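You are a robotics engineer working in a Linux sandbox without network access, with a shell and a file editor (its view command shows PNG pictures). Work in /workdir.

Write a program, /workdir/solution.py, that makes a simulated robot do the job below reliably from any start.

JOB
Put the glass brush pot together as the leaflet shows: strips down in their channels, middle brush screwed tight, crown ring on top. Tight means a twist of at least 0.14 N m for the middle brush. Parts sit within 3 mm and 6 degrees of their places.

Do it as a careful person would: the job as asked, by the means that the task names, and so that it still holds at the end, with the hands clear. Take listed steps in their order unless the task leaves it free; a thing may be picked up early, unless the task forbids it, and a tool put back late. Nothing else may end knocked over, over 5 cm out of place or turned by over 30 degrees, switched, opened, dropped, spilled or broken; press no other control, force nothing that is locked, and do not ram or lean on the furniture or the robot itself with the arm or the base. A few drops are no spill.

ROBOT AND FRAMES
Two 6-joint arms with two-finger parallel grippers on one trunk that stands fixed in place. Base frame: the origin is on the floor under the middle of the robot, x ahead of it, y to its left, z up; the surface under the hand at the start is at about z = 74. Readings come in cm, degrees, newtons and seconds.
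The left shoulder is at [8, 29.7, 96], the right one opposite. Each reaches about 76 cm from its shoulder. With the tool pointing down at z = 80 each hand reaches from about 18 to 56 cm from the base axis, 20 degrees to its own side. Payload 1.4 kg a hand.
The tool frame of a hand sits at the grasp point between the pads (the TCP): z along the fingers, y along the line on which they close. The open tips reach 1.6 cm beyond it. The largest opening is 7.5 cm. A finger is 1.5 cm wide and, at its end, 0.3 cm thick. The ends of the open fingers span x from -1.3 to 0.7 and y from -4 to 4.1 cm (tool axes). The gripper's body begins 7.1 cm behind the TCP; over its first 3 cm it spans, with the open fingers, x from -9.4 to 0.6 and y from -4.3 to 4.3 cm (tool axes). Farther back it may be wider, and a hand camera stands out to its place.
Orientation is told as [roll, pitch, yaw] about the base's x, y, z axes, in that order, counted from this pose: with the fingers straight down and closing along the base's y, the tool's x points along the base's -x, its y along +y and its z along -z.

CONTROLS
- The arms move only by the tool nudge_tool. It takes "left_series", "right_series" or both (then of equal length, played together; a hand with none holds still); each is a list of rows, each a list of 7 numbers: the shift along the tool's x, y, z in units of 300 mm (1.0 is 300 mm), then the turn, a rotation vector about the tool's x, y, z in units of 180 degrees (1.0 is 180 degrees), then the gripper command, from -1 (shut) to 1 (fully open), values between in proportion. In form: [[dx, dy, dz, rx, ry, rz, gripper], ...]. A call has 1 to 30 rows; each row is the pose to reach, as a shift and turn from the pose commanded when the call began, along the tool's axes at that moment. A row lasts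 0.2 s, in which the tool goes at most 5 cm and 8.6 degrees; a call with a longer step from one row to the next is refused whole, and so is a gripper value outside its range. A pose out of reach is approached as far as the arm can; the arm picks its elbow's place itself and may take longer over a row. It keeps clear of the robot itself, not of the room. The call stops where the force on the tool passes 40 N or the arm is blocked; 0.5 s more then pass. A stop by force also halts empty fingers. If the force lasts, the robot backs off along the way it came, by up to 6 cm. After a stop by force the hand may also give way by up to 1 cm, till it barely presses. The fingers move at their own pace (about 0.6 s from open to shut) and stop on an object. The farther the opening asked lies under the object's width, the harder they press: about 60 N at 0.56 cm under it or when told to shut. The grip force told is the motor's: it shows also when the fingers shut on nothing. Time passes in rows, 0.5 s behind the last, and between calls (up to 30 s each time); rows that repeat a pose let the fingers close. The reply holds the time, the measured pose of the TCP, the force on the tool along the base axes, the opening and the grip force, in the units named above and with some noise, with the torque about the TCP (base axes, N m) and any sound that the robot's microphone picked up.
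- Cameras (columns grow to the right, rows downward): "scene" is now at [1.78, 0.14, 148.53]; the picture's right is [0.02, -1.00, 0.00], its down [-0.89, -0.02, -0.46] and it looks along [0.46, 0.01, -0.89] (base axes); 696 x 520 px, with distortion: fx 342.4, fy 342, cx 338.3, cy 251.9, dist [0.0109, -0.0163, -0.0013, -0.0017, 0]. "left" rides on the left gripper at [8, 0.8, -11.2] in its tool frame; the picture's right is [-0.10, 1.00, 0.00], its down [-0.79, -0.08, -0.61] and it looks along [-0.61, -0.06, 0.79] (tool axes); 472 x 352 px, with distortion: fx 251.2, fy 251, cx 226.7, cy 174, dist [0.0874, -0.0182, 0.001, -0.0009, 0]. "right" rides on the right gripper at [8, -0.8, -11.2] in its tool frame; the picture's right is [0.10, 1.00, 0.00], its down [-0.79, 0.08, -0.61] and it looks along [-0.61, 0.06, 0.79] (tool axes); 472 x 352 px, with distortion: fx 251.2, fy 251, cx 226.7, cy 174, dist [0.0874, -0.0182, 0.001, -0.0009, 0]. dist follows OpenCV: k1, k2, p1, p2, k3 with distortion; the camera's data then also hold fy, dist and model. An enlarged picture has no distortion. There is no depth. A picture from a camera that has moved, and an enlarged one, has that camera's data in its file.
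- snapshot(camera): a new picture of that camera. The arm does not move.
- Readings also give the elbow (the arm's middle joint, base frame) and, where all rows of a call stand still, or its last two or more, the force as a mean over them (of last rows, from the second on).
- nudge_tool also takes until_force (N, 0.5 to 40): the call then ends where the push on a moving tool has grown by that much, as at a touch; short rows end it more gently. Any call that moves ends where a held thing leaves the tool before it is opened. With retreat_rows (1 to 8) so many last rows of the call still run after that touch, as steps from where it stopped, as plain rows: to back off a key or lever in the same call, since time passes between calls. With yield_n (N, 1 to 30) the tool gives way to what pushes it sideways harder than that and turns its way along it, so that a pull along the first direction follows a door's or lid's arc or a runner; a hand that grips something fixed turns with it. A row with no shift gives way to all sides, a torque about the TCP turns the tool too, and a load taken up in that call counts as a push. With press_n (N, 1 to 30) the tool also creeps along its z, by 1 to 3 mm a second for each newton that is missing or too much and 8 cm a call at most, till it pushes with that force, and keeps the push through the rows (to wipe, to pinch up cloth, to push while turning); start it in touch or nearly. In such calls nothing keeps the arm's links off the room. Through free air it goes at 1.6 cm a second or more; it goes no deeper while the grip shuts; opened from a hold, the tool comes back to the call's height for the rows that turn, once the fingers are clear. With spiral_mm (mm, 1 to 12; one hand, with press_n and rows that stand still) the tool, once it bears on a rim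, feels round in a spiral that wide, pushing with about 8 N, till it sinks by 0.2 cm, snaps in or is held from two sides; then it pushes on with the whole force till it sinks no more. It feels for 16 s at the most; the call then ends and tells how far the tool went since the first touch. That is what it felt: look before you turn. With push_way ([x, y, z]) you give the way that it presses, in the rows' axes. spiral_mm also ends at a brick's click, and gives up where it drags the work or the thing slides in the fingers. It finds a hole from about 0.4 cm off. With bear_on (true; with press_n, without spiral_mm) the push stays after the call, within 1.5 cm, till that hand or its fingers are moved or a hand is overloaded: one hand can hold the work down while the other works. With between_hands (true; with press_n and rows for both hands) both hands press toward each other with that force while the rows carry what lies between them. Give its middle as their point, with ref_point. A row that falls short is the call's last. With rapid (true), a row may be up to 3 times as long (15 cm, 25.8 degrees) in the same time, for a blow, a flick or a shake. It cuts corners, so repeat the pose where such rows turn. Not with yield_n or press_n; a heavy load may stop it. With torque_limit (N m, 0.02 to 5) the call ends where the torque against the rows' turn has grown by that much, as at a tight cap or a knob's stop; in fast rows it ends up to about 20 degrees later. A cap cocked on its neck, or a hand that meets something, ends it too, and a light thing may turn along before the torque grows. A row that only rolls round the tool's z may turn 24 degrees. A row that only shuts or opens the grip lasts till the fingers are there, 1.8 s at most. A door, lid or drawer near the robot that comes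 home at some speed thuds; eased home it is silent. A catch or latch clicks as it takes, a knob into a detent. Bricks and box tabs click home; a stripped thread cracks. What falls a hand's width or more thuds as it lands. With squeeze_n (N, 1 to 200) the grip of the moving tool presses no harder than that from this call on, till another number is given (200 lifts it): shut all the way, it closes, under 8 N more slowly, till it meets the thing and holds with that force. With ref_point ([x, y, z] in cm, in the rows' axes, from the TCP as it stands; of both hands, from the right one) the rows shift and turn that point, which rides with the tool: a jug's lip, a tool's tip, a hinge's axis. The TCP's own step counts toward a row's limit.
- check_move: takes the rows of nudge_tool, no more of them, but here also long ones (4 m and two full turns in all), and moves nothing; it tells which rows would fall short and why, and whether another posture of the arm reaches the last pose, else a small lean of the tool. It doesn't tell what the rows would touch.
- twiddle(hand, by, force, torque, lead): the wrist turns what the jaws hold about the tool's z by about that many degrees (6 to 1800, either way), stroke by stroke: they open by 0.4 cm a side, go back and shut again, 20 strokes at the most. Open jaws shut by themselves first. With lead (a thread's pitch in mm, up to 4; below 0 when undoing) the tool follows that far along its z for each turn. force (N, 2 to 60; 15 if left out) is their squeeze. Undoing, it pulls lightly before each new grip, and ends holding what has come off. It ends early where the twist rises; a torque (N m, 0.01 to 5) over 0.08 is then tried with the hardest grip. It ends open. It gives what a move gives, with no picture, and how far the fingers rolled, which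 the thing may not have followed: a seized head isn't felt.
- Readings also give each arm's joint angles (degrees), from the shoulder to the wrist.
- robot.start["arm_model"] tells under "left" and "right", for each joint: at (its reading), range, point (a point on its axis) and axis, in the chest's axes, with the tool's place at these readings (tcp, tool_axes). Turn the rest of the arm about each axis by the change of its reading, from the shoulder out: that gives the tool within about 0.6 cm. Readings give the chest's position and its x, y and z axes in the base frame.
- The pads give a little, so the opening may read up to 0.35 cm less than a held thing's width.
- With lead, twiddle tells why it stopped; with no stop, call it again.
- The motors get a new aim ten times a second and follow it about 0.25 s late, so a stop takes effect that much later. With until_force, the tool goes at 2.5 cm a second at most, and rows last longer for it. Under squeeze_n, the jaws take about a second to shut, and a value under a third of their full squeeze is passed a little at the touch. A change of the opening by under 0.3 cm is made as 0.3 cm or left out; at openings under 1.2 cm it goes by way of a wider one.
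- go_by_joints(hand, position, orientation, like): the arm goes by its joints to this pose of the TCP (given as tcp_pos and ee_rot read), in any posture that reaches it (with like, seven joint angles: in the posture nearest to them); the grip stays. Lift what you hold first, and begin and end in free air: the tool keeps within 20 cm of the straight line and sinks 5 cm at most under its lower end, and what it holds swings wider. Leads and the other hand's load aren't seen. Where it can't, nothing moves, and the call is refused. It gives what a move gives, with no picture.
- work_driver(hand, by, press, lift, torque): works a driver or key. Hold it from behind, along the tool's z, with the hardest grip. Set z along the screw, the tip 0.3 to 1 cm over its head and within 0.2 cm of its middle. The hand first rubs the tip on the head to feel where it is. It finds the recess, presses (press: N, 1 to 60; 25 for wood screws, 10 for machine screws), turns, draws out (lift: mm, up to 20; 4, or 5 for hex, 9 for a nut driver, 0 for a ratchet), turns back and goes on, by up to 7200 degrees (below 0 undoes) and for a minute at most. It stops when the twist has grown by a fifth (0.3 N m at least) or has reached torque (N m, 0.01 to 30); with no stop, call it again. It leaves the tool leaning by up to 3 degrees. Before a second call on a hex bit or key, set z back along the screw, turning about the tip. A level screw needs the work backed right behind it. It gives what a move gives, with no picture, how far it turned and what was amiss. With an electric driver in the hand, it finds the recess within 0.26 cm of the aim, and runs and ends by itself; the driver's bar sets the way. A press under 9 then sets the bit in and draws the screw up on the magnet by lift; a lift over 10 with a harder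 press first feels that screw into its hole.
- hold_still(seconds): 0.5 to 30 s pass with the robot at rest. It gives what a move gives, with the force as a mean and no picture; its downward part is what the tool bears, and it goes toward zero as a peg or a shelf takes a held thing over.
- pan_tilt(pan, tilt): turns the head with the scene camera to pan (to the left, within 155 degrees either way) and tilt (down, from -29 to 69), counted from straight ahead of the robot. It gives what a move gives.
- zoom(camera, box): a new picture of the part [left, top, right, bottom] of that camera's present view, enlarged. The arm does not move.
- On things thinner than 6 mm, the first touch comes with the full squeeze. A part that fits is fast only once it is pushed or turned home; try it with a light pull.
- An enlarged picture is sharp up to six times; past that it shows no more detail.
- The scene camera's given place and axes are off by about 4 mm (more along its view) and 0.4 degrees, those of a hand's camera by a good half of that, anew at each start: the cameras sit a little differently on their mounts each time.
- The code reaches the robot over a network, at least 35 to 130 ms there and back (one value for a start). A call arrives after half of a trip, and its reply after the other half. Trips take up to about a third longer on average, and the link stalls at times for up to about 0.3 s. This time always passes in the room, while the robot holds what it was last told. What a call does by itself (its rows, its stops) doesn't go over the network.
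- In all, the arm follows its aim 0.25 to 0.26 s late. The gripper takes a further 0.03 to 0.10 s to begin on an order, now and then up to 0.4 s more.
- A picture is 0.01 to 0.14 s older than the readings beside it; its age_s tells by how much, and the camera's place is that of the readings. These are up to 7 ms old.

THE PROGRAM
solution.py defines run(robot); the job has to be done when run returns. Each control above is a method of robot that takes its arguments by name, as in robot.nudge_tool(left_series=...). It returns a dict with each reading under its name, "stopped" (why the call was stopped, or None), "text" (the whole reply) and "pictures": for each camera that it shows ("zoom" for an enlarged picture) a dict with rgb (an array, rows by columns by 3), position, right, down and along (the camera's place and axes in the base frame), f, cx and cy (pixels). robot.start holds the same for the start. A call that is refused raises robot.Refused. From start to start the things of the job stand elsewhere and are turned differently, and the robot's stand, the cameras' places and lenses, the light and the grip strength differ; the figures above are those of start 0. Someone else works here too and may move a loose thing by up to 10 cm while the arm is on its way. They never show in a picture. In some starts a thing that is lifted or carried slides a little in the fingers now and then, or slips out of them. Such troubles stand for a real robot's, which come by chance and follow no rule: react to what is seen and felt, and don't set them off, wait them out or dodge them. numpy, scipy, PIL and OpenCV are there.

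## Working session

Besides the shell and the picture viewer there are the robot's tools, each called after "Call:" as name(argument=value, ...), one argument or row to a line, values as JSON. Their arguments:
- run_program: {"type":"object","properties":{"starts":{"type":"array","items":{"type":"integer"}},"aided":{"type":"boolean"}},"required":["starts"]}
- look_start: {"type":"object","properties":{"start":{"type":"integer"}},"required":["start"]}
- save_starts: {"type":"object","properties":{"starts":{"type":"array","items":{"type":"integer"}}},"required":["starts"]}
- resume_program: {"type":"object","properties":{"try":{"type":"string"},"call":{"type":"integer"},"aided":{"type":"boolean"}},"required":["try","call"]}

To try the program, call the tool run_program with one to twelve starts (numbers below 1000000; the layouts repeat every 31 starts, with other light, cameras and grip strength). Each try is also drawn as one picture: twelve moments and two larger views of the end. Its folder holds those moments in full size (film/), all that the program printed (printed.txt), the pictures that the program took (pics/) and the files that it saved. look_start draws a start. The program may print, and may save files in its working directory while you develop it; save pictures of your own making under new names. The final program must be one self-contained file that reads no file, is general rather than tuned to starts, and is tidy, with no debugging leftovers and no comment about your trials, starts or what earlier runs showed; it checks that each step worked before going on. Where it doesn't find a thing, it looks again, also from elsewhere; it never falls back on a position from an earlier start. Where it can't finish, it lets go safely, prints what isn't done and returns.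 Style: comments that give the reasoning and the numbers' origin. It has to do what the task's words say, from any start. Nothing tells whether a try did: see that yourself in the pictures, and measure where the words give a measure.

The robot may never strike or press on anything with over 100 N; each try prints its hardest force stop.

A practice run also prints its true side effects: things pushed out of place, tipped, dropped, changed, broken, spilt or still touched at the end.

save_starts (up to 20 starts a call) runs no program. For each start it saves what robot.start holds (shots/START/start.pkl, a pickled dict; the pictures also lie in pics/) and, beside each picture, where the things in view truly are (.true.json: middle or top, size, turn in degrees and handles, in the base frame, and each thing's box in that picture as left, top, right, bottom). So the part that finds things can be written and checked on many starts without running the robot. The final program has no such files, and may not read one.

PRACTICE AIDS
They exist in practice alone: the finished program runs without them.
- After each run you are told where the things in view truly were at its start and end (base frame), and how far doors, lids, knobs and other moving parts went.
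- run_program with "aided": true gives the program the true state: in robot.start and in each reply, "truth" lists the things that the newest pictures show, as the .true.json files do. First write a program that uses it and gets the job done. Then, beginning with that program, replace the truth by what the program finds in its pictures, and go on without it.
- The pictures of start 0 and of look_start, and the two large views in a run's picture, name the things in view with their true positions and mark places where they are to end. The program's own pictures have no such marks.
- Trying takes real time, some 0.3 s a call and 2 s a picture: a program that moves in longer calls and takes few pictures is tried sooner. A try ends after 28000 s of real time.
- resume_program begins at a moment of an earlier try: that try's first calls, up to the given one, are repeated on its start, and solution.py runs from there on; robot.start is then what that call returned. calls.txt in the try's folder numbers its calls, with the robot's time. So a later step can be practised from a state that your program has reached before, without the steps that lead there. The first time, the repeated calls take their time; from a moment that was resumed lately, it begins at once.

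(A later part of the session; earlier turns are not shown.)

```bash
cd /workdir; for s in 1 12 10 13; do echo "== $s"; grep -A60 "SEATS crown ring" runs/018_start$s/trace.txt | grep -v "step\|cal " | cut -c1-230 | head -36; done
```

```text
== 1
[592 t935 r2020 c193] SEATS crown ring [0] 0.24/57/0.07
[593 t935 r2023 c194] TAKE  right RING [ 53.22 -44.11  76.2 ] w2.9 z-0.9 lean30 open 5.30 q [ -8.  58. -23. -57. -18. -41.]
[595 t939 r2029 c194]   recog RING [-0.16 -0.07  0.03] [ 0.8 -0.8  0. ] share 0.61 [118.] like 72.22 sd [0.02 0.02 0.02]
[596 t941 r2031 c194]   reach right 1 calls, off [0.15 0.08 0.18] 0.64 F [ 5.8  0.3 -0.3] misses []
[598 t944 r2034 c194]   reach right 2 calls, off [-0.01 -0.01 -0.  ] 0.27 F [-0.8 -0.1 -0.3] misses [0.27]
[599 t945 r2036 c194]   gap 2.76
[600 t946 r2041 c194] LINE UP right [ 51.52 -14.84  89.25] q [ 17.  25.  -0. -43.  24.  42.]
[603 t953 r2054 c195]   pot now [-0.01 -0.01 -0.  ] [-0.   0.  -0.2] share 0.58 tried 135.00
[606 t958 r2065 c197]   POT NOT SEEN left
[608 t958 r2069 c198]   recog RING [-0.17 -0.07 -0.1 ] [-1.3  0.1 -0.4] share 0.28 [48. 27.] like 19.68 sd [0.02 0.02 0.02]
[608 t958 r2070 c198]   recog RING [-0.21 -0.13 -0.29] [-0.5  0.6 -0.4] share 0.23 [35. 27.] like 21.08 sd [0.02 0.02 0.03]
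[608 t958 r2070 c198] PRINT Setback: the crown ring isn't where the hand should hold it.
[615 t971 r2091 c198]   pot now [-0.  0. -0.] [ 0.   0.  -0.1] share 0.74 tried 256.00
[616 t971 r2093 c199] SEATS crown ring [0] 0.23/54/0.10
[616 t971 r2093 c199] LINE UP right [ 51.52 -14.84  89.25] q [ 27.  39. -21. -43. -13. -30.]
[619 t976 r2105 c199]   pot now [-0.01  0.   -0.  ] [0. 0. 0.] share 0.51 tried 131.00
[621 t980 r2115 c201]   POT NOT SEEN left
[623 t980 r2120 c201]   recog RING [-0.01 -0.14 -0.12] [-0.4  0.2  0.1] share 0.44 [42. 60.] like 28.86 sd [0.03 0.03 0.04]
[623 t980 r2120 c201]   held off seat [-0.07 -0.34  2.08] [-0.6  0.1 -0. ] vs truth [ 0.14 -0.06 -0.02]
[626 t984 r2128 c201]   reach right 3 calls, off [ 0.    0.07 -0.18] 0.17 F [ 1.  -0.4 -0.2] misses [0.24, 0.18]
[628 t984 r2131 c202]   recog RING [-0.07 -0.02 -0.02] [-0.   0.2 -0.2] share 0.46 [41. 59.] like 28.10 sd [0.03 0.03 0.03]
[628 t984 r2131 c202]   held off seat [-0.05  0.05  0.42] [-0.2  0.3 -0.3] vs truth [ 0.13 -0.08  0.02]
[634 t989 r2146 c202]   recog RING [-0.23  0.11  0.11] [-0.3  1.8 -0.7] share 0.42 [35. 54.] like 32.17 sd [0.04 0.04 0.05]
[634 t989 r2146 c202]   held off seat [-0.14  0.18 -1.52] [-0.2  1.4 -0.7] vs truth [-0.22  0.01  0.08]
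[634 t989 r2146 c202]   ENTERED
[637 t994 r2155 c202]   released at 0.00
[640 t1000 r2163 c202]   pot now [0. 0. 0.] [0. 0. 0.] share 0.00 tried 6.00
[641 t1000 r2164 c203] SEATS crown ring [] 0.59/141/0.21
[641 t1000 r2164 c203] PRINT The brush pot is put together.
[641 t1000 r2164 c203] done
== 12
[543 t792 r1769 c165] SEATS crown ring [0] 0.24/57/-0.09
[545 t794 r1774 c166] TAKE  right RING [ 57.54 -42.14  75.85] w2.9 z-0.9 lean30 open 5.30 q [ -8.  51. -11. -42. -29. -91.]
[547 t797 r1778 c166]   recog RING [0.17 0.03 0.16] [-0.8 -0.1 -0. ] share 0.51 [113.] like 64.95 sd [0.03 0.02 0.02]
[549 t799 r1782 c166]   reach right 2 calls, off [-0.18  0.05 -0.42] 0.44 F [ 1.3 -0.3  0.2] misses [0.31]
[552 t802 r1787 c166]   reach right 3 calls, off [-0.14 -0.05 -0.03] 0.36 F [-8.9  1.9  1.1] misses [0.46, 0.19]
[553 t804 r1790 c166]   gap 2.78
[554 t806 r1792 c166] LINE UP right [59.89 -6.84 89.25] q [ 21.  46. -34. -41. -15. -32.]
[557 t811 r1806 c167]   pot now [-0.02 -0.03  0.  ] [0.  0.  0.2] share 0.33 tried 176.00
[559 t816 r1817 c170]   POT NOT SEEN left
[561 t816 r1821 c170]   recog RING [ 0.21 -0.15  0.24] [1.1 1.5 0.7] share 0.29 [67. 45.] like 36.12 sd [0.01 0.02 0.02]
[561 t816 r1822 c171]   recog RING [-0.31  0.22 -0.32] [ 3.4  2.4 -0.6] share 0.15 [13. 42.] like 39.67 sd [0.03 0.03 0.05]
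[561 t816 r1822 c171] PRINT Setback: the crown ring isn't where the hand should hold it.
[566 t826 r1839 c171]   pot now [-0.02 -0.02  0.  ] [-0.  -0.   0.2] share 0.69 tried 269.00
[567 t826 r1841 c172] SEATS crown ring [0] 0.23/55/-0.19
[567 t826 r1841 c172] LINE UP right [59.89 -6.84 89.25] q [ 16.  53. -46. -40.   1.  -1.]
[570 t831 r1850 c172]   pot now [-0.   -0.03 -0.  ] [-0.   0.   0.3] share 0.35 tried 207.00
[572 t834 r1857 c173]   POT NOT SEEN left
[574 t834 r1861 c174]   recog RING [ 0.23 -0.09  0.37] [4.3 4.4 0.6] share 0.23 [55. 22.] like 21.58 sd [0.02 0.05 0.06]
[574 t834 r1862 c174]   recog RING [ 0.08  0.54 -0.28] [10.   4.2 -0.9] share 0.11 [19. 17.] like 32.44 sd [0.03 0.07 0.12]
[574 t834 r1862 c174] PRINT Setback: the crown ring isn't where the hand should hold it.
[580 t846 r1879 c175]   pot now [-0.02 -0.02  0.  ] [-0.  -0.   0.2] share 0.71 tried 270.00
[581 t846 r1881 c175] SEATS crown ring [0] 0.23/55/-0.19
[581 t846 r1881 c175] LINE UP right [59.89 -6.84 89.25] q [ 26.  52. -47. -20. -26. -68.]
[584 t851 r1889 c176]   pot now [ 0.02 -0.05 -0.  ] [0.  0.  0.6] share 0.19 tried 141.00
[586 t854 r1895 c177]   POT NOT SEEN left
[588 t854 r1898 c177]   recog RING [ 0.43 -0.23  0.11] [1.  0.9 1.3] share 0.39 [76. 54.] like 9.35 sd [0.03 0.02 0.03]
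[588 t854 r1898 c177]   held off seat [ 0.28 -0.12  2.44] [1.  1.  1.3] vs truth [-0.16 -0.03  0.14]
[591 t858 r1903 c177]   reach right 3 calls, off [0.01 0.02 0.12] 0.30 F [ 0.3  1.1 -0.7] misses [0.57, 0.18]
[593 t858 r1906 c177]   recog RING [ 0.01 -0.05  0.05] [-0.1  0.2  0.2] share 0.42 [82. 59.] like 13.15 sd [0.02 0.02 0.03]
[593 t858 r1906 c177]   held off seat [-0.01 -0.05  0.79] [0.  0.4 0. ] vs truth [-0.18  0.05  0.19]
[599 t863 r1917 c178]   recog RING [-0.02 -0.04  0.15] [-0.7  0.1  0. ] share 0.43 [88. 53.] like 15.51 sd [0.02 0.02 0.03]
[599 t863 r1917 c178]   held off seat [-0.1   0.13 -1.49] [-0.8  0.1 -0.1] vs truth [-0.19 -0.    0.31]
[599 t863 r1917 c178]   ENTERED
[602 t867 r1925 c178]   released at 0.00
[605 t873 r1933 c178]   pot now [0. 0. 0.] [0. 0. 0.] share 0.00 tried 15.00
[606 t873 r1935 c178] SEATS crown ring [] 0.58/139/0.22
== 10
[468 t772 r1726 c176] SEATS crown ring [0] 0.20/48/-0.02
[469 t772 r1729 c178] TAKE  right RING [ 46.22 -45.22  76.  ] w2.9 z-0.9 lean30 open 5.30 q [-14.  57. -22. -40. -29. -84.]
[471 t777 r1734 c178]   recog RING [-0.06  0.11  0.12] [0.8 0.6 0. ] share 0.61 [120.] like 72.96 sd [0.02 0.02 0.02]
[472 t779 r1736 c178]   reach right 1 calls, off [-0.12  0.29 -0.01] 0.39 F [-1.5  0.   1.4] misses []
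[473 t781 r1739 c178]   reach right 1 calls, off [-0.04  0.12 -0.05] 0.69 F [-4.4  1.7  1.9] misses []
[474 t782 r1740 c178]   gap 2.79
[475 t784 r1744 c178] LINE UP right [ 45.53 -13.34  89.25] q [ 15.  20.   5. -24.  30. 100.]
[479 t794 r1763 c180]   pot now [ 0.01 -0.02  0.  ] [ 0.   0.  -0.1] share 0.36 tried 146.00
[481 t798 r1769 c181]   POT NOT SEEN left
[483 t798 r1774 c182]   recog RING [-0.02 -0.08 -0.27] [-0.8  0.3 -0.2] share 0.29 [65. 41.] like 43.14 sd [0.01 0.03 0.03]
[483 t798 r1774 c182]   recog RING [ 0.01 -0.19 -0.41] [-1.   0.9 -0.3] share 0.26 [57. 39.] like 44.00 sd [0.01 0.03 0.03]
[483 t798 r1774 c182] PRINT Setback: the crown ring isn't where the hand should hold it.
[488 t811 r1797 c183]   pot now [-0.01  0.01 -0.  ] [ 0. -0. -0.] share 0.78 tried 258.00
[489 t811 r1799 c183] SEATS crown ring [0] 0.19/46/-0.03
[489 t811 r1799 c183] LINE UP right [ 45.53 -13.34  89.25] q [ 34.  35. -18. -37. -25. -57.]
[492 t816 r1807 c184]   pot now [-0.01 -0.   -0.  ] [0. 0. 0.] share 0.54 tried 193.00
[494 t822 r1819 c187]   POT NOT SEEN left
[496 t822 r1823 c187]   recog RING [-0.04 -0.1   0.02] [ 0.2 -1.3 -0.3] share 0.39 [54. 80.] like 47.41 sd [0.02 0.02 0.02]
[496 t822 r1823 c187]   held off seat [ 0.1  -0.03  2.12] [ 0.2 -1.  -0.3] vs truth [ 0.01 -0.03  0.02]
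[497 t825 r1825 c187]   reach right 1 calls, off [ 0.06  0.02 -0.07] 0.73 F [-0.6 -1.4 -1.4] misses []
[499 t825 r1828 c188]   recog RING [-0.01  0.01 -0.03] [ 0.1 -0.   0. ] share 0.44 [60. 96.] like 49.98 sd [0.02 0.02 0.02]
[499 t825 r1828 c188]   held off seat [-0.04  0.04  0.55] [ 0.2 -0.7 -0.3] vs truth [ 0.04 -0.07 -0.05]
[504 t829 r1836 c188]   recog RING [ 0.06  0.01 -0.07] [0.  0.  0.1] share 0.51 [ 53. 118.] like 55.71 sd [0.02 0.02 0.02]
[504 t829 r1836 c188]   held off seat [ 0.04  0.05 -1.87] [0.3 0.1 0. ] vs truth [ 0.06 -0.12 -0.07]
[504 t829 r1836 c188]   ENTERED
[507 t834 r1842 c188]   released at 0.00
[511 t841 r1851 c189]   pot now [0. 0. 0.] [0. 0. 0.] share 0.00 tried 1.00
[512 t841 r1852 c189] SEATS crown ring [] 0.65/156/0.21
[512 t841 r1852 c189] PRINT The brush pot is put together.
[512 t841 r1852 c189] done
== 13
[563 t914 r2167 c228] SEATS crown ring [0] 0.21/50/-0.16
[564 t914 r2170 c229] TAKE  right RING [ 43.28 -55.99  76.21] w2.9 z-0.9 lean30 open 5.30 q [-26.  55. -19. -50. -28. -62.]
[566 t919 r2175 c230]   recog RING [-1.12 -0.78 -0.26] [-8.2  0.1 -0. ] share 0.18 [34.] like 38.24 sd [0.11 0.16 0.13]
[566 t919 r2175 c230] PRINT Setback: the crown ring isn't where it was.
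[568 t921 r2179 c230]   pot now [ 0.01  0.01 -0.  ] [ 0.  0. -0.] share 0.77 tried 251.00
[569 t921 r2181 c230] SEATS crown ring [0] 0.19/46/-0.08
[574 t927 r2192 c233] located RING [ 36.16 -53.39  75.95] z [ 0.   -0.01  1.  ] x [-0.02 -1.   -0.01] share 0.67 like 124.27
[574 t927 r2193 c234] TAKE  right RING [ 36.05 -53.62  76.18] w2.9 z-0.9 lean30 open 5.30 q [-34.  20.  45. -92.  15.  30.]
[576 t930 r2197 c234]   recog RING [-0.14 -0.04  0.01] [-0.2  0.2  0. ] share 0.59 [115.] like 58.25 sd [0.01 0.02 0.02]
[577 t932 r2200 c234]   reach right 1 calls, off [-0.25 -0.03  0.12] 0.22 F [-0.9  1.2  0.3] misses []
[578 t934 r2202 c234]   reach right 1 calls, off [-0.03 -0.01 -0.15] 0.46 F [-1.7 -0.5  0. ] misses []
[579 t935 r2204 c234]   gap 2.76
[580 t936 r2208 c234] LINE UP right [ 45.79 -14.25  89.25] q [ 32.  40. -24. -30. -27. -62.]
[583 t944 r2228 c235]   pot now [ 0.01 -0.    0.  ] [-0. -0. -0.] share 0.57 tried 192.00
[586 t980 r2332 c266]   POT NOT SEEN left
[588 t980 r2336 c267]   recog RING [ 0.53  0.09 -0.32] [ 1.3 -0.   0.1] share 0.12 [23. 28.] like 58.17 sd [0.02 0.03 0.03]
[588 t980 r2337 c267]   recog RING [ 0.55  0.05 -0.35] [ 2.2 -0.4 -0.4] share 0.09 [12. 26.] like 59.90 sd [0.02 0.03 0.03]
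[588 t980 r2337 c267] PRINT Setback: the crown ring isn't where the hand should hold it.
[595 t994 r2363 c269]   pot now [ 0.01  0.01 -0.  ] [ 0. -0. -0.] share 0.75 tried 251.00
[596 t994 r2365 c269] SEATS crown ring [0] 0.19/45/-0.04
[596 t994 r2365 c269] LINE UP right [ 45.79 -14.25  89.25] q [ 17.  16.  11. -34.  29.  79.]
[599 t1000 r2377 c269]   pot now [ 0.01 -0.03  0.  ] [ 0.  -0.  -0.4] share 0.41 tried 144.00
[601 t1005 r2387 c272]   POT NOT SEEN left
[603 t1005 r2392 c272]   recog RING [-0.22 -0.09 -0.07] [ 1.4  0.  -0.2] share 0.24 [32. 40.] like 20.94 sd [0.02 0.02 0.02]
[603 t1005 r2392 c273]   recog RING [-0.22 -0.09 -0.07] [ 1.4 -0.1  0. ] share 0.24 [29. 44.] like 20.69 sd [0.02 0.02 0.02]
[603 t1005 r2392 c273] PRINT Setback: the crown ring isn't where the hand should hold it.
[609 t1018 r2417 c273]   pot now [0.   0.01 0.  ] [ 0. -0. -0.] share 0.76 tried 252.00
[610 t1018 r2419 c274] SEATS crown ring [0] 0.18/43/-0.02
[610 t1018 r2419 c274] LINE UP right [ 45.79 -14.25  89.25] q [ 32.  16.  13. -60.  -3.  -4.]
[613 t1023 r2431 c274]   pot now [-0.01 -0.02  0.  ] [ 0.  -0.  -0.5] share 0.34 tried 119.00
[615 t1028 r2445 c277]   POT NOT SEEN left
[617 t1028 r2450 c277]   recog RING [ 0.02 -0.34 -0.04] [ 0.9 -1.1 -0.9] share 0.36 [76. 29.] like 32.07 sd [0.02 0.01 0.02]
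[617 t1028 r2450 c277]   held off seat [-0.15 -0.2   2.13] [ 0.9 -1.3 -0.9] vs truth [-0.11  0.03  0.33]
[619 t1032 r2455 c277]   reach right 2 calls, off [-0.01  0.07  0.  ] 0.28 F [ 0.2 -0.6 -1.2] misses [0.27]
[621 t1032 r2458 c278]   recog RING [ 0.02  0.06 -0.23] [-0.4  0.5  0.2] share 0.42 [78. 42.] like 38.12 sd [0.02 0.01 0.02]
[621 t1032 r2458 c278]   held off seat [-0.05  0.1   0.34] [-0.3  0.7  0.4] vs truth [-0.05  0.    0.14]
```

```bash
cd /workdir; cat dev/v_rec.py; cat src/c_vision.py
```

```text
"""usage: v_rec.py run:n ... -> view/a.png ; shows recognise pictures at call n"""
from dev.lib import *
rows=[]
for a in sys.argv[1:]:
    r,n=a.split(':');e=[e for e in log(r) if e['kind'] in('recognise','locate') and e['n']==int(n)][-1]
    ims=[cv2.resize(draw(unpack(p),[(globals()[e['part']],s)] if s is not None else [],2),(600,448),interpolation=cv2.INTER_AREA) for p,s in zip(e['pictures'],e['seen'] if e['seen'] is not None else [None]*3)]
    rows.append(ims)
w=max(map(len,rows))
cv2.imwrite('view/a.png',np.vstack([np.hstack(r+[r[0]*0]*(w-len(r))) for r in rows])[...,::-1])

# ---------------------------------------------------------------- pictures and model fitting

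def camera_pose(data):
    axes = Rotation.from_matrix(np.array([data["right"], data["down"], data["along"]]).T).as_matrix()
    return frame(axes, data["position"])


def white_balance(rgb):
    """Factors that take out a camera's colour cast: most of the room is grey."""
    pixels = np.reshape(rgb, (-1, 3)).astype(float)
    grey = pixels.mean(1, keepdims=True)
    plain = (np.ptp(pixels, axis=1) < 0.25 * grey[:, 0]) & (grey[:, 0] > 50) & (grey[:, 0] < 235)
    return np.median(grey[plain] / pixels[plain], 0) if plain.sum() > 100 else np.ones(3)


class Picture:
    """An enlarged (hence undistorted) picture, with the camera's best known pose."""

    def __init__(self, data, pose, balance, blockers):
        self.rgb = cv2.GaussianBlur(np.float32(data["rgb"] * balance), (0, 0), 0.7)
        self.focal, self.centre = data["f"], np.array([data["cx"], data["cy"]])
        self.size = np.array(self.rgb.shape[1::-1])
        self.pose = pose
        self.blockers = blockers  # balls of the robot that may stand in the view
        self.lowest = 0.0         # what lies lower counts as hidden
        self.joints = self.play = None
        self.maps = {}

    @property
    def eye(self):
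        return self.pose[:3, 3]

    def project(self, points):
        local = (points - self.eye) @ self.pose[:3, :3]
        return local[..., :2] / np.maximum(local[..., 2:], 1e-3) * self.focal + self.centre

    def rays(self, pixels):
        flat = (np.asarray(pixels, float) - self.centre) / self.focal
        return np.concatenate([flat, np.ones_like(flat[..., :1])], -1) @ self.pose[:3, :3].T

    def at_height(self, pixels, z):
        rays = self.rays(pixels)
        return self.eye + rays * (z - self.eye[2]) / np.minimum(rays[..., 2:], -1e-3)

    def scale(self, point):
        """Pixels per cm at that point."""
        return self.focal / max((point - self.eye) @ self.pose[:3, 2], 3.0)

    def shows(self, points):
        pixels = self.project(points)
        inside = ((pixels > 3) & (pixels < self.size - 4)).all(-1)
        return inside & (points[:, Z] > self.lowest) & ~blocked(self.eye, points, self.blockers)

    def hidden(self):
        """The pixels that the robot covers."""
        mask = np.zeros(self.rgb.shape[:2], np.uint8)
        for ball in self.blockers:
            if (ball[:3] - self.eye) @ self.pose[:3, 2] > ball[3] + 1.5:
                centre = np.clip(self.project(ball[:3]), -1e4, 1e4).astype(int)
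                cv2.circle(mask, tuple(centre.tolist()), int(ball[3] * self.scale(ball[:3])), 1, -1)
        return mask > 0

    def map(self, colour):
        if colour not in self.maps:
            self.maps[colour] = colour(self.rgb).astype(np.float32)
        return self.maps[colour]


def blocked(eye, points, balls):
    """Which points do the balls hide from the eye?"""
    reach = length(points - eye)[:, None]
    middles = balls[:, :3] - eye
    along = (points - eye) / reach @ middles.T
    aside = (middles ** 2).sum(1) - along ** 2
    return ((aside < balls[:, 3] ** 2) & (along > balls[:, 3] + 1.5) & (along < reach)).any(1)


def sample(image, pixels):
    pixels = pixels.astype(np.float32)
    return cv2.remap(image, pixels[..., 0], pixels[..., 1], cv2.INTER_LINEAR, borderMode=cv2.BORDER_REPLICATE)


def ramp(values, low, high):
    return np.clip((values - low) / (high - low), 0, 1)


# Colour maps, 0 to 1. They are ratios, so shade and exposure matter little; the lower ends lie
# above what the brown trays and the grey table reach under a colour cast.

def redness(rgb):
    red, green = rgb[..., 0], np.maximum(rgb[..., 1], rgb[..., 2])
    glossy = ramp(red - green, 42, 75) * (rgb[..., 1] < 1.25 * rgb[..., 2])
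    return np.maximum(ramp((red - green) / (red + green + 20), 0.17, 0.40), glossy)


def tealness(rgb):
    green = np.minimum(rgb[..., 1], rgb[..., 2] * 1.15)
    return ramp((green - rgb[..., 0]) / (green + rgb[..., 0] + 20), 0.08, 0.2) * (rgb[..., 2] < 1.35 * rgb[..., 1])


def brownness(rgb):
    red, green, blue = np.moveaxis(rgb, -1, 0)
    return ramp((red - blue) / (red + blue + 10), 0.10, 0.17) * (1 - redness(rgb)) * (red > 1.15 * green)


def yellowness(rgb):
    yellow = np.minimum(rgb[..., 0], rgb[..., 1] * 1.25)
    return ramp((yellow - rgb[..., 2]) / (yellow + rgb[..., 2] + 30), 0.2, 0.36)


def blueness(rgb):
    return ramp((rgb[..., 2] - rgb[..., 0]) / (rgb[..., 2] + rgb[..., 0] + 20), 0.12, 0.25) * (
        rgb[..., 2] > 1.2 * rgb[..., 1])


def blackness(rgb):
    return ramp(rgb.max(-1), 75, 35)


def bushiness(rgb):
    """Black, with the gaps between the middle brush's tufts filled: about 10 px in an enlarged picture of it."""
    return cv2.morphologyEx(blackness(rgb), cv2.MORPH_CLOSE, cv2.getStructuringElement(cv2.MORPH_ELLIPSE, (19, 19)))


def brightness(rgb):
    return rgb.min(-1) / 255


def whiteness(rgb):
    return ramp(rgb.min(-1), 140, 190)


def bristliness(rgb):
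    """White bristles on a light table differ from it only by their fine light and dark lines."""
    grey = rgb.mean(-1)
    plain = ramp(np.ptp(rgb, axis=-1) / (grey + 20), 0.3, 0.2)
    lines = abs(grey - cv2.GaussianBlur(grey, (0, 0), 1.6)) / (grey + 30) * cv2.erode(plain, np.ones((5, 5)))
    lines = cv2.GaussianBlur(lines, (0, 0), 2.5)
    grain = np.percentile(lines[plain > 0.9], 25) if (plain > 0.9).any() else 0
    return ramp(lines - 1.5 * grain, 0.002, 0.013) * plain


def lit_teal(rgb):
    """The pot's top faces catch more light than its walls."""
    return tealness(rgb) * rgb[..., 1] / 200


class Solid:
    """A convex body that knows its outline as seen from any side."""

    def __init__(self, corners, spacing=0.25):
        self.corners = np.array(corners, float)
        planes = ConvexHull(self.corners).equations
        self.planes = planes[np.unique(planes.round(4) + 0.0, axis=0, return_index=True)[1]]
        touches = abs(self.corners @ self.planes[:, :3].T + self.planes[:, 3]) < 1e-3
        marks = []
        for i, j in zip(*np.triu_indices(len(self.corners), 1)):
            faces = np.flatnonzero(touches[i] & touches[j])
            if len(faces) == 2:
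                edge = self.corners[j] - self.corners[i]
                count = max(1, round(length(edge) / spacing))
                marks += [(self.corners[i] + edge * (k + 0.5) / count, unit(edge), faces) for k in range(count)]
        self.points, self.tangents, self.faces = map(np.array, zip(*marks))

    def outline(self, eye):
        """Points on the outline, and there the direction out of the body, square to the sight line."""
        facing = self.planes[:, :3] @ eye + self.planes[:, 3] > 0
        on = facing[self.faces[:, 0]] != facing[self.faces[:, 1]]
        points = self.points[on]
        outward = unit(np.cross(self.tangents[on], points - eye))
        outward *= np.sign((outward * (points - self.corners.mean(0))).sum(1))[:, None]
        return points, outward

    def entry(self, eye, points):
        """Where sight lines enter the body (0 at the eye, 1 at the point); infinite if they miss it."""
        rate = (points - eye) @ self.planes[:, :3].T
        when = -(self.planes[:, :3] @ eye + self.planes[:, 3]) / np.where(abs(rate) < 1e-9, 1e-9, rate)
        enter, leave = np.where(rate < 0, when, -np.inf).max(1), np.where(rate >= 0, when, np.inf).min(1)
        return np.where(enter < leave, enter, np.inf)


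def joint_outline(eye, solids, screens=()):
    """The outline of several solids of one colour, less what other solids screen."""
    found = []
    for solid in solids:
        points, outward = solid.outline(eye)
        keep = np.ones(len(points), bool)
        for other in solids:
            if other is not solid:
                keep &= np.isinf(other.entry(eye, points + 0.1 * outward))
        for screen in screens:
            keep &= screen.entry(eye, points - 0.08 * outward) > 1
        found.append((points[keep], outward[keep]))
    return [np.vstack(column) for column in zip(*found)]


def find_edges(picture, colour, pixels, normals, reach):
    """Along each normal, where the colour map drops within reach (px), and whether it does at all."""
    step = max(reach / 12, 0.5)
    offsets = np.arange(-int(reach / step) - 3, int(reach / step) + 4) * step
    spots = pixels[:, None] + offsets[:, None] * normals[:, None]
    profile = sample(picture.map(colour), spots)
    drop = profile[:, :-4] - profile[:, 4:]
    offsets, rows = offsets[2:-2], np.arange(len(pixels))
    window = np.exp(-0.5 * (offsets / reach) ** 2)
    best = (drop * window).argmax(1)
    found = drop[rows, best] > 0.1
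    if step < 1 and colour is not bushiness:
        # The maps aren't linear in a blurred edge's mix, so the raw colours give the exact place.
        rgb = sample(picture.rgb, spots)
        drop = length(rgb[:, 1:-3] - rgb[:, 3:-1])
        best = np.where(abs(offsets - offsets[best][:, None]) <= 1.5, drop, -1).argmax(1)
    best = np.clip(best, 1, len(offsets) - 2)
    before, peak, after = (drop[rows, best + k] for k in (-1, 0, 1))
    between = np.clip(0.5 * (before - after) / np.minimum(before - 2 * peak + after, -1e-6), -0.5, 0.5)
    return offsets[best] + between * step, found


class Fit:
    """A model's pose and its covariance; per picture, where it is seen and how many edge points bear it out."""

    def __init__(self, pose, covariance, seen, tried, met):
        self.pose, self.covariance, self.seen, self.counts = pose, covariance, seen, met
        self.tried, self.count, self.share = tried.sum(), met.sum(), met.sum() / max(tried.sum(), 1)


def match_edges(model, picture, pose, reach):
    """For each colour of the model's outline: its points, the nearest edges, their normals, and how they count."""
    for colour, points, outward in model.outline(placed(inverse(pose), [picture.eye])[0]):
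        shown = picture.shows(placed(pose, points))
        if not shown.any():
            continue
        points, outward, world = points[shown], outward[shown] @ pose[:3, :3].T, placed(pose, points[shown])
        pixels = picture.project(world)
        # The outward direction is square to the edge in space, but not quite so in the picture.
        tangent = np.cross(outward, unit(world - picture.eye))
        normals = unit((picture.project(world + 0.01 * tangent) - pixels)[:, ::-1] * [1, -1])
        normals *= np.sign((normals * (picture.project(world + 0.01 * outward) - pixels)).sum(1))[:, None]
        span = max(reach * picture.scale(world.mean(0)), 2.5)
        offsets, found = find_edges(picture, colour, pixels, normals, span)
        yield points, pixels + normals * offsets[:, None], normals, found, span


def fit(model, pictures, expected, covariance, reach, start=None, slack=0.01):
    """Pull a model onto the edges in the pictures, looking within reach (cm) at first and its grain at last.

    Each camera after the first may stand about slack (cm) off its given place.
    """
    pose = expected if start is None else start
    offsets = np.zeros((len(pictures), 3))
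    prior = block_diag(np.linalg.inv(covariance), 1e4 * np.eye(3), np.eye(offsets.size - 3) / slack ** 2)
    for reach in [reach * 0.65 ** k for k in range(12) if reach * 0.65 ** k > model.grain] + [model.grain] * 2:
        matches = [(index, *match) for index, picture in enumerate(pictures)
                   for match in match_edges(model, picture, shift(*offsets[index]) @ pose, reach)]
        for _ in range(2):
            information, slope = prior.copy(), prior @ np.r_[to_twist(inverse(expected) @ pose), offsets.ravel()]
            tried, met = np.zeros((2, len(pictures)))
            for index, points, targets, normals, found, span in matches:
                picture, seen = pictures[index], shift(*offsets[index]) @ pose
                local = placed(inverse(picture.pose) @ seen, points)
                miss = ((picture.project(placed(seen, points)) - targets) * normals).sum(1)
                pull = np.c_[normals, -(normals * local[:, :2]).sum(1) / local[:, 2]]
                pull = pull * picture.focal / local[:, 2:] @ picture.pose[:3, :3].T
                jacobian = np.c_[pull @ pose[:3, :3], np.cross(points, pull @ pose[:3, :3]),
                                 np.kron(np.eye(len(pictures))[index], pull)]
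                # Cauchy weights; neighbours on one edge err alike, so six count as one.
                weight = found / (miss ** 2 + (span / 5) ** 2) / 6
                information += jacobian.T @ (jacobian * weight[:, None])
                slope += jacobian.T @ (weight * miss)
                tried[index] += len(points)
                met[index] += (found & (abs(miss) < 0.45 * span)).sum()
            step = -np.linalg.solve(information, slope)
            pose, offsets = pose @ from_twist(step[:6]), offsets + step[6:].reshape(-1, 3)
    return Fit(pose, np.linalg.inv(information)[:6, :6], shift(*offsets.T) @ pose, tried, met)


def search(model, pictures, expected, covariance, reach, tries, good):
    """Fit from the expected pose, then from others within its spread, until a share of good is borne out."""
    draws = np.random.default_rng(0).multivariate_normal(np.zeros(6), covariance, tries)
    draws[0] = 0
    best = None
    for draw in draws:
        found = fit(model, pictures, expected, covariance, reach, expected @ from_twist(draw))
        if best is None or found.share * found.count > best.share * best.count:
            best = found
        if best.share >= good and best.count >= 40:
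            break
    return best


class Skin:
    """A part's surface in one colour; the screen is a box of the part that may hide some of it."""

    def __init__(self, colour, blocks, spacing, worth=1.0, screen=None):
        self.colour, self.worth, self.screen = colour, worth, screen
        self.points, self.areas = (np.vstack(column).astype(np.float32)
                                   for column in zip(*(block.patches(spacing) for block in blocks)))
        self.area = length(self.areas).sum()


class Evidence:
    """What some pictures say for and against a part's being somewhere.

    unknown holds, per picture, the pixels that other things cover and that say nothing.
    """

    def __init__(self, part, pictures, unknown):
        self.part, self.pictures, self.unknown = part, pictures, unknown
        self.random = np.random.default_rng(0)
        self.gains = {}

    def gain(self, index, skin, blur):
        """Per pixel, what it is worth if the skin lies there. Blurred, it draws a search from farther off."""
        if (index, skin, blur) not in self.gains:
            picture = self.pictures[index]
            gain = np.where(self.unknown[index], -0.15, 2 * picture.map(skin.colour) - 1).astype(np.float32)
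            gain[[0, -1]] = gain[:, [0, -1]] = -0.15
            if blur:
                middle = picture.at_height(picture.size / 2, TABLE)
                gain = cv2.GaussianBlur(gain, (0, 0), max(blur * picture.scale(middle), 1)) + 0.3
            self.gains[index, skin, blur] = gain
        return self.gains[index, skin, blur]

    def likeness_in(self, index, poses, blur=0):
        """For each pose, the square cm that have the colour they should have, less those that haven't."""
        picture, total = self.pictures[index], 0
        eyes = placed(inverse(poses), [picture.eye]).astype(np.float32)
        for skin in self.part.skins:
            sights = eyes - skin.points
            area = np.maximum(np.einsum("...i,...i", sights, skin.areas), 0) / length(eyes)
            if skin.screen is not None:
                area *= ~skin.screen.hides(skin.points, sights)
            local = placed((inverse(picture.pose) @ poses).astype(np.float32), skin.points)
            pixels = local[..., :2] / np.maximum(local[..., 2:], 1) * picture.focal + picture.centre
            total = total + skin.worth * (area * sample(self.gain(index, skin, blur), pixels)).sum(-1)
        return total

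    def likeness(self, poses, blur=0):
        return np.mean([self.likeness_in(index, poses, blur) for index in range(len(self.pictures))], 0)

    def climb(self, poses, climbers, vary):
        """The better ones of many poses climb by ever smaller random steps; gives them with the best first."""
        poses = poses[np.argsort(-self.likeness(poses, 0.2))[:climbers]]
        for step in range(16):
            trials = np.concatenate([poses[:, None], vary(np.repeat(poses[:, None], 13, 1), 0.88 ** step)], 1)
            scores = self.likeness(trials.reshape(-1, 4, 4), 0.2 if step < 7 else 0).reshape(len(poses), -1)
            order = np.argsort(-scores.max(1))
            poses = trials[order, scores.argmax(1)[order]]
        return poses

    def hunt(self, where, floor, seeds=3000, climbers=50):
        """Likely poses of a part that rests on a floor: seeds are thrown on its colour, and climb."""
        part, picture, skin, random = self.part, self.pictures[0], self.part.skins[0], self.random
        rows, columns = np.nonzero((picture.map(skin.colour) > 0.5) & where & ~self.unknown[0])
        if len(rows) < 10:
            return []
        poses = spin(Z, random.uniform(*part.headings, seeds)) @ random.choice(part.rests, seeds)
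        poses[:, 2, 3] = floor - placed(poses, part.corners)[..., 2].min(-1)
        anchors = placed(poses, random.choice(skin.points, seeds)[:, None])[:, 0]
        poses[:, :3, 3] += picture.at_height(random.choice(np.c_[columns, rows], seeds), anchors[:, 2:]) - anchors

        def vary(poses, size):
            shape = poses.shape[:2] + (6,)
            twists = random.normal(size=shape) * (random.random(shape) < 0.5) * part.strides * size
            poses = poses @ shift(*part.middle) @ from_twist(twists) @ shift(*-part.middle)
            # One picture can't tell the depth, so the part is slid along the sight line till it
            # rests on the floor. Two can, and it need only stay above the floor.
            height = placed(poses, part.corners)[..., 2].min(-1) - floor
            drop = height if len(self.pictures) == 1 else np.minimum(height + 0.3, 0)
            sights = placed(poses, [part.middle])[..., 0, :] - picture.eye
            poses[..., :3, 3] -= sights * (drop / sights[..., 2])[..., None]
            return poses

        return list(self.climb(poses, climbers, vary))

    def around(self, expected, covariance):
        """Likely poses of a part whose pose is known within a spread."""
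        def vary(poses, size):
            return poses @ from_twist(0.3 * size * self.random.multivariate_normal(np.zeros(6), covariance, poses.shape[:-2]))

        return list(self.climb(vary(np.tile(expected, (600, 1, 1)), 4), 12, vary))

    def judge(self, poses, covariance, slack, expected=None):
        """Fit the outline from the best few poses that differ, and take what edges and colours bear out best."""
        part, starts = self.part, []
        for pose in poses:
            if len(starts) < 5 and all(part.apart(pose, start) > 1.0 for start in starts):
                starts.append(pose)
        if expected is None:
            starts += [start @ twin for start in starts[:2] for twin in part.twins]
        fits = [fit(part, self.pictures, start if expected is None else expected, covariance, 0.5, start, slack)
                for start in starts]
        for found in fits:
            found.likeness = np.mean([self.likeness_in(index, seen[None]) for index, seen in enumerate(found.seen)])
            found.merit = found.likeness + 0.2 * found.share * found.count / len(self.pictures)
        return max(fits, key=lambda found: found.merit)


def shadow(picture, bodies, margin=0):
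    """The pixels that convex bodies, each given by its corners, cover."""
    mask = np.zeros(picture.rgb.shape[:2], np.uint8)
    for corners in bodies:
        if ((corners - picture.eye) @ picture.pose[:3, 2]).min() > 3:
            pixels = np.clip(picture.project(corners), -1e4, 1e4)
            cv2.fillConvexPoly(mask, cv2.convexHull(pixels.round().astype(np.int32)), 1)
    return cv2.dilate(mask, np.ones((2 * margin + 1,) * 2)) > 0
```

```bash
cd /workdir; cat dev/lib.py; ./py dev/v_rec.py 018_start1:608 018_start12:561 018_start13:588
```

```text
import glob
for f in sorted(glob.glob('/workdir/src/[a-z]_*.py')): exec(compile(open(f).read(),f,'exec'))
from dev.tools import survey, show, load, pics
import pickle,time,sys
np.set_printoptions(precision=2,suppress=True,linewidth=160)
def draw(pic,items,scale=2,im=None):
    if im is None: im=cv2.resize(np.clip(pic.rgb,0,255).astype(np.uint8),None,fx=scale,fy=scale,interpolation=cv2.INTER_CUBIC)
    for model,pose in items:
        for c,p,o in model.outline(placed(inverse(pose),[pic.eye])[0]):
            for u in (pic.project(placed(pose,p))+.5)*scale-.5: cv2.circle(im,tuple(np.round(np.clip(u,-1e4,1e4)*16).astype(int)),14,(255,255,0) if model is not BRUSH else (0,255,0),-1,cv2.LINE_AA,4)
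        if model is STRIP:
            p,o=STRIP.tufts.outline(placed(inverse(pose),[pic.eye])[0])
            for u in (pic.project(placed(pose,p))+.5)*scale-.5: cv2.circle(im,tuple(np.round(np.clip(u,-1e4,1e4)*16).astype(int)),12,(0,255,255),-1,cv2.LINE_AA,4)
        for b in getattr(model,'fittings',[]):
            for u in (pic.project(placed(pose,b.corners()))+.5)*scale-.5: cv2.circle(im,tuple(np.round(u*16).astype(int)),24,(0,255,0),-1,cv2.LINE_AA,4)
    return im
def log(path):
    out=[]
    with open(f'/workdir/runs/{path}/log.pkl','rb') as f:
        while True:
            try: out.append(pickle.load(f))
            except EOFError: return out
def unpack(d):
    d=dict(d);d['rgb']=cv2.imdecode(d['rgb'],-1);p=Picture(d,d['pose'],d['balance'],d['blockers']);p.joints,p.play=d['joints'],d['play'];return p
def unbench(d):
    b=Bench();th=lambda l:[Thing(globals()[n],p) for n,p in l]
    b.pot=Thing(POT,d['pot']);b.furniture=th(d['furniture']);b.cloth=[Block(*c) for c in d['cloth']];b.loose=th(d['loose']);b.seated=th(d['seated']);return b
```

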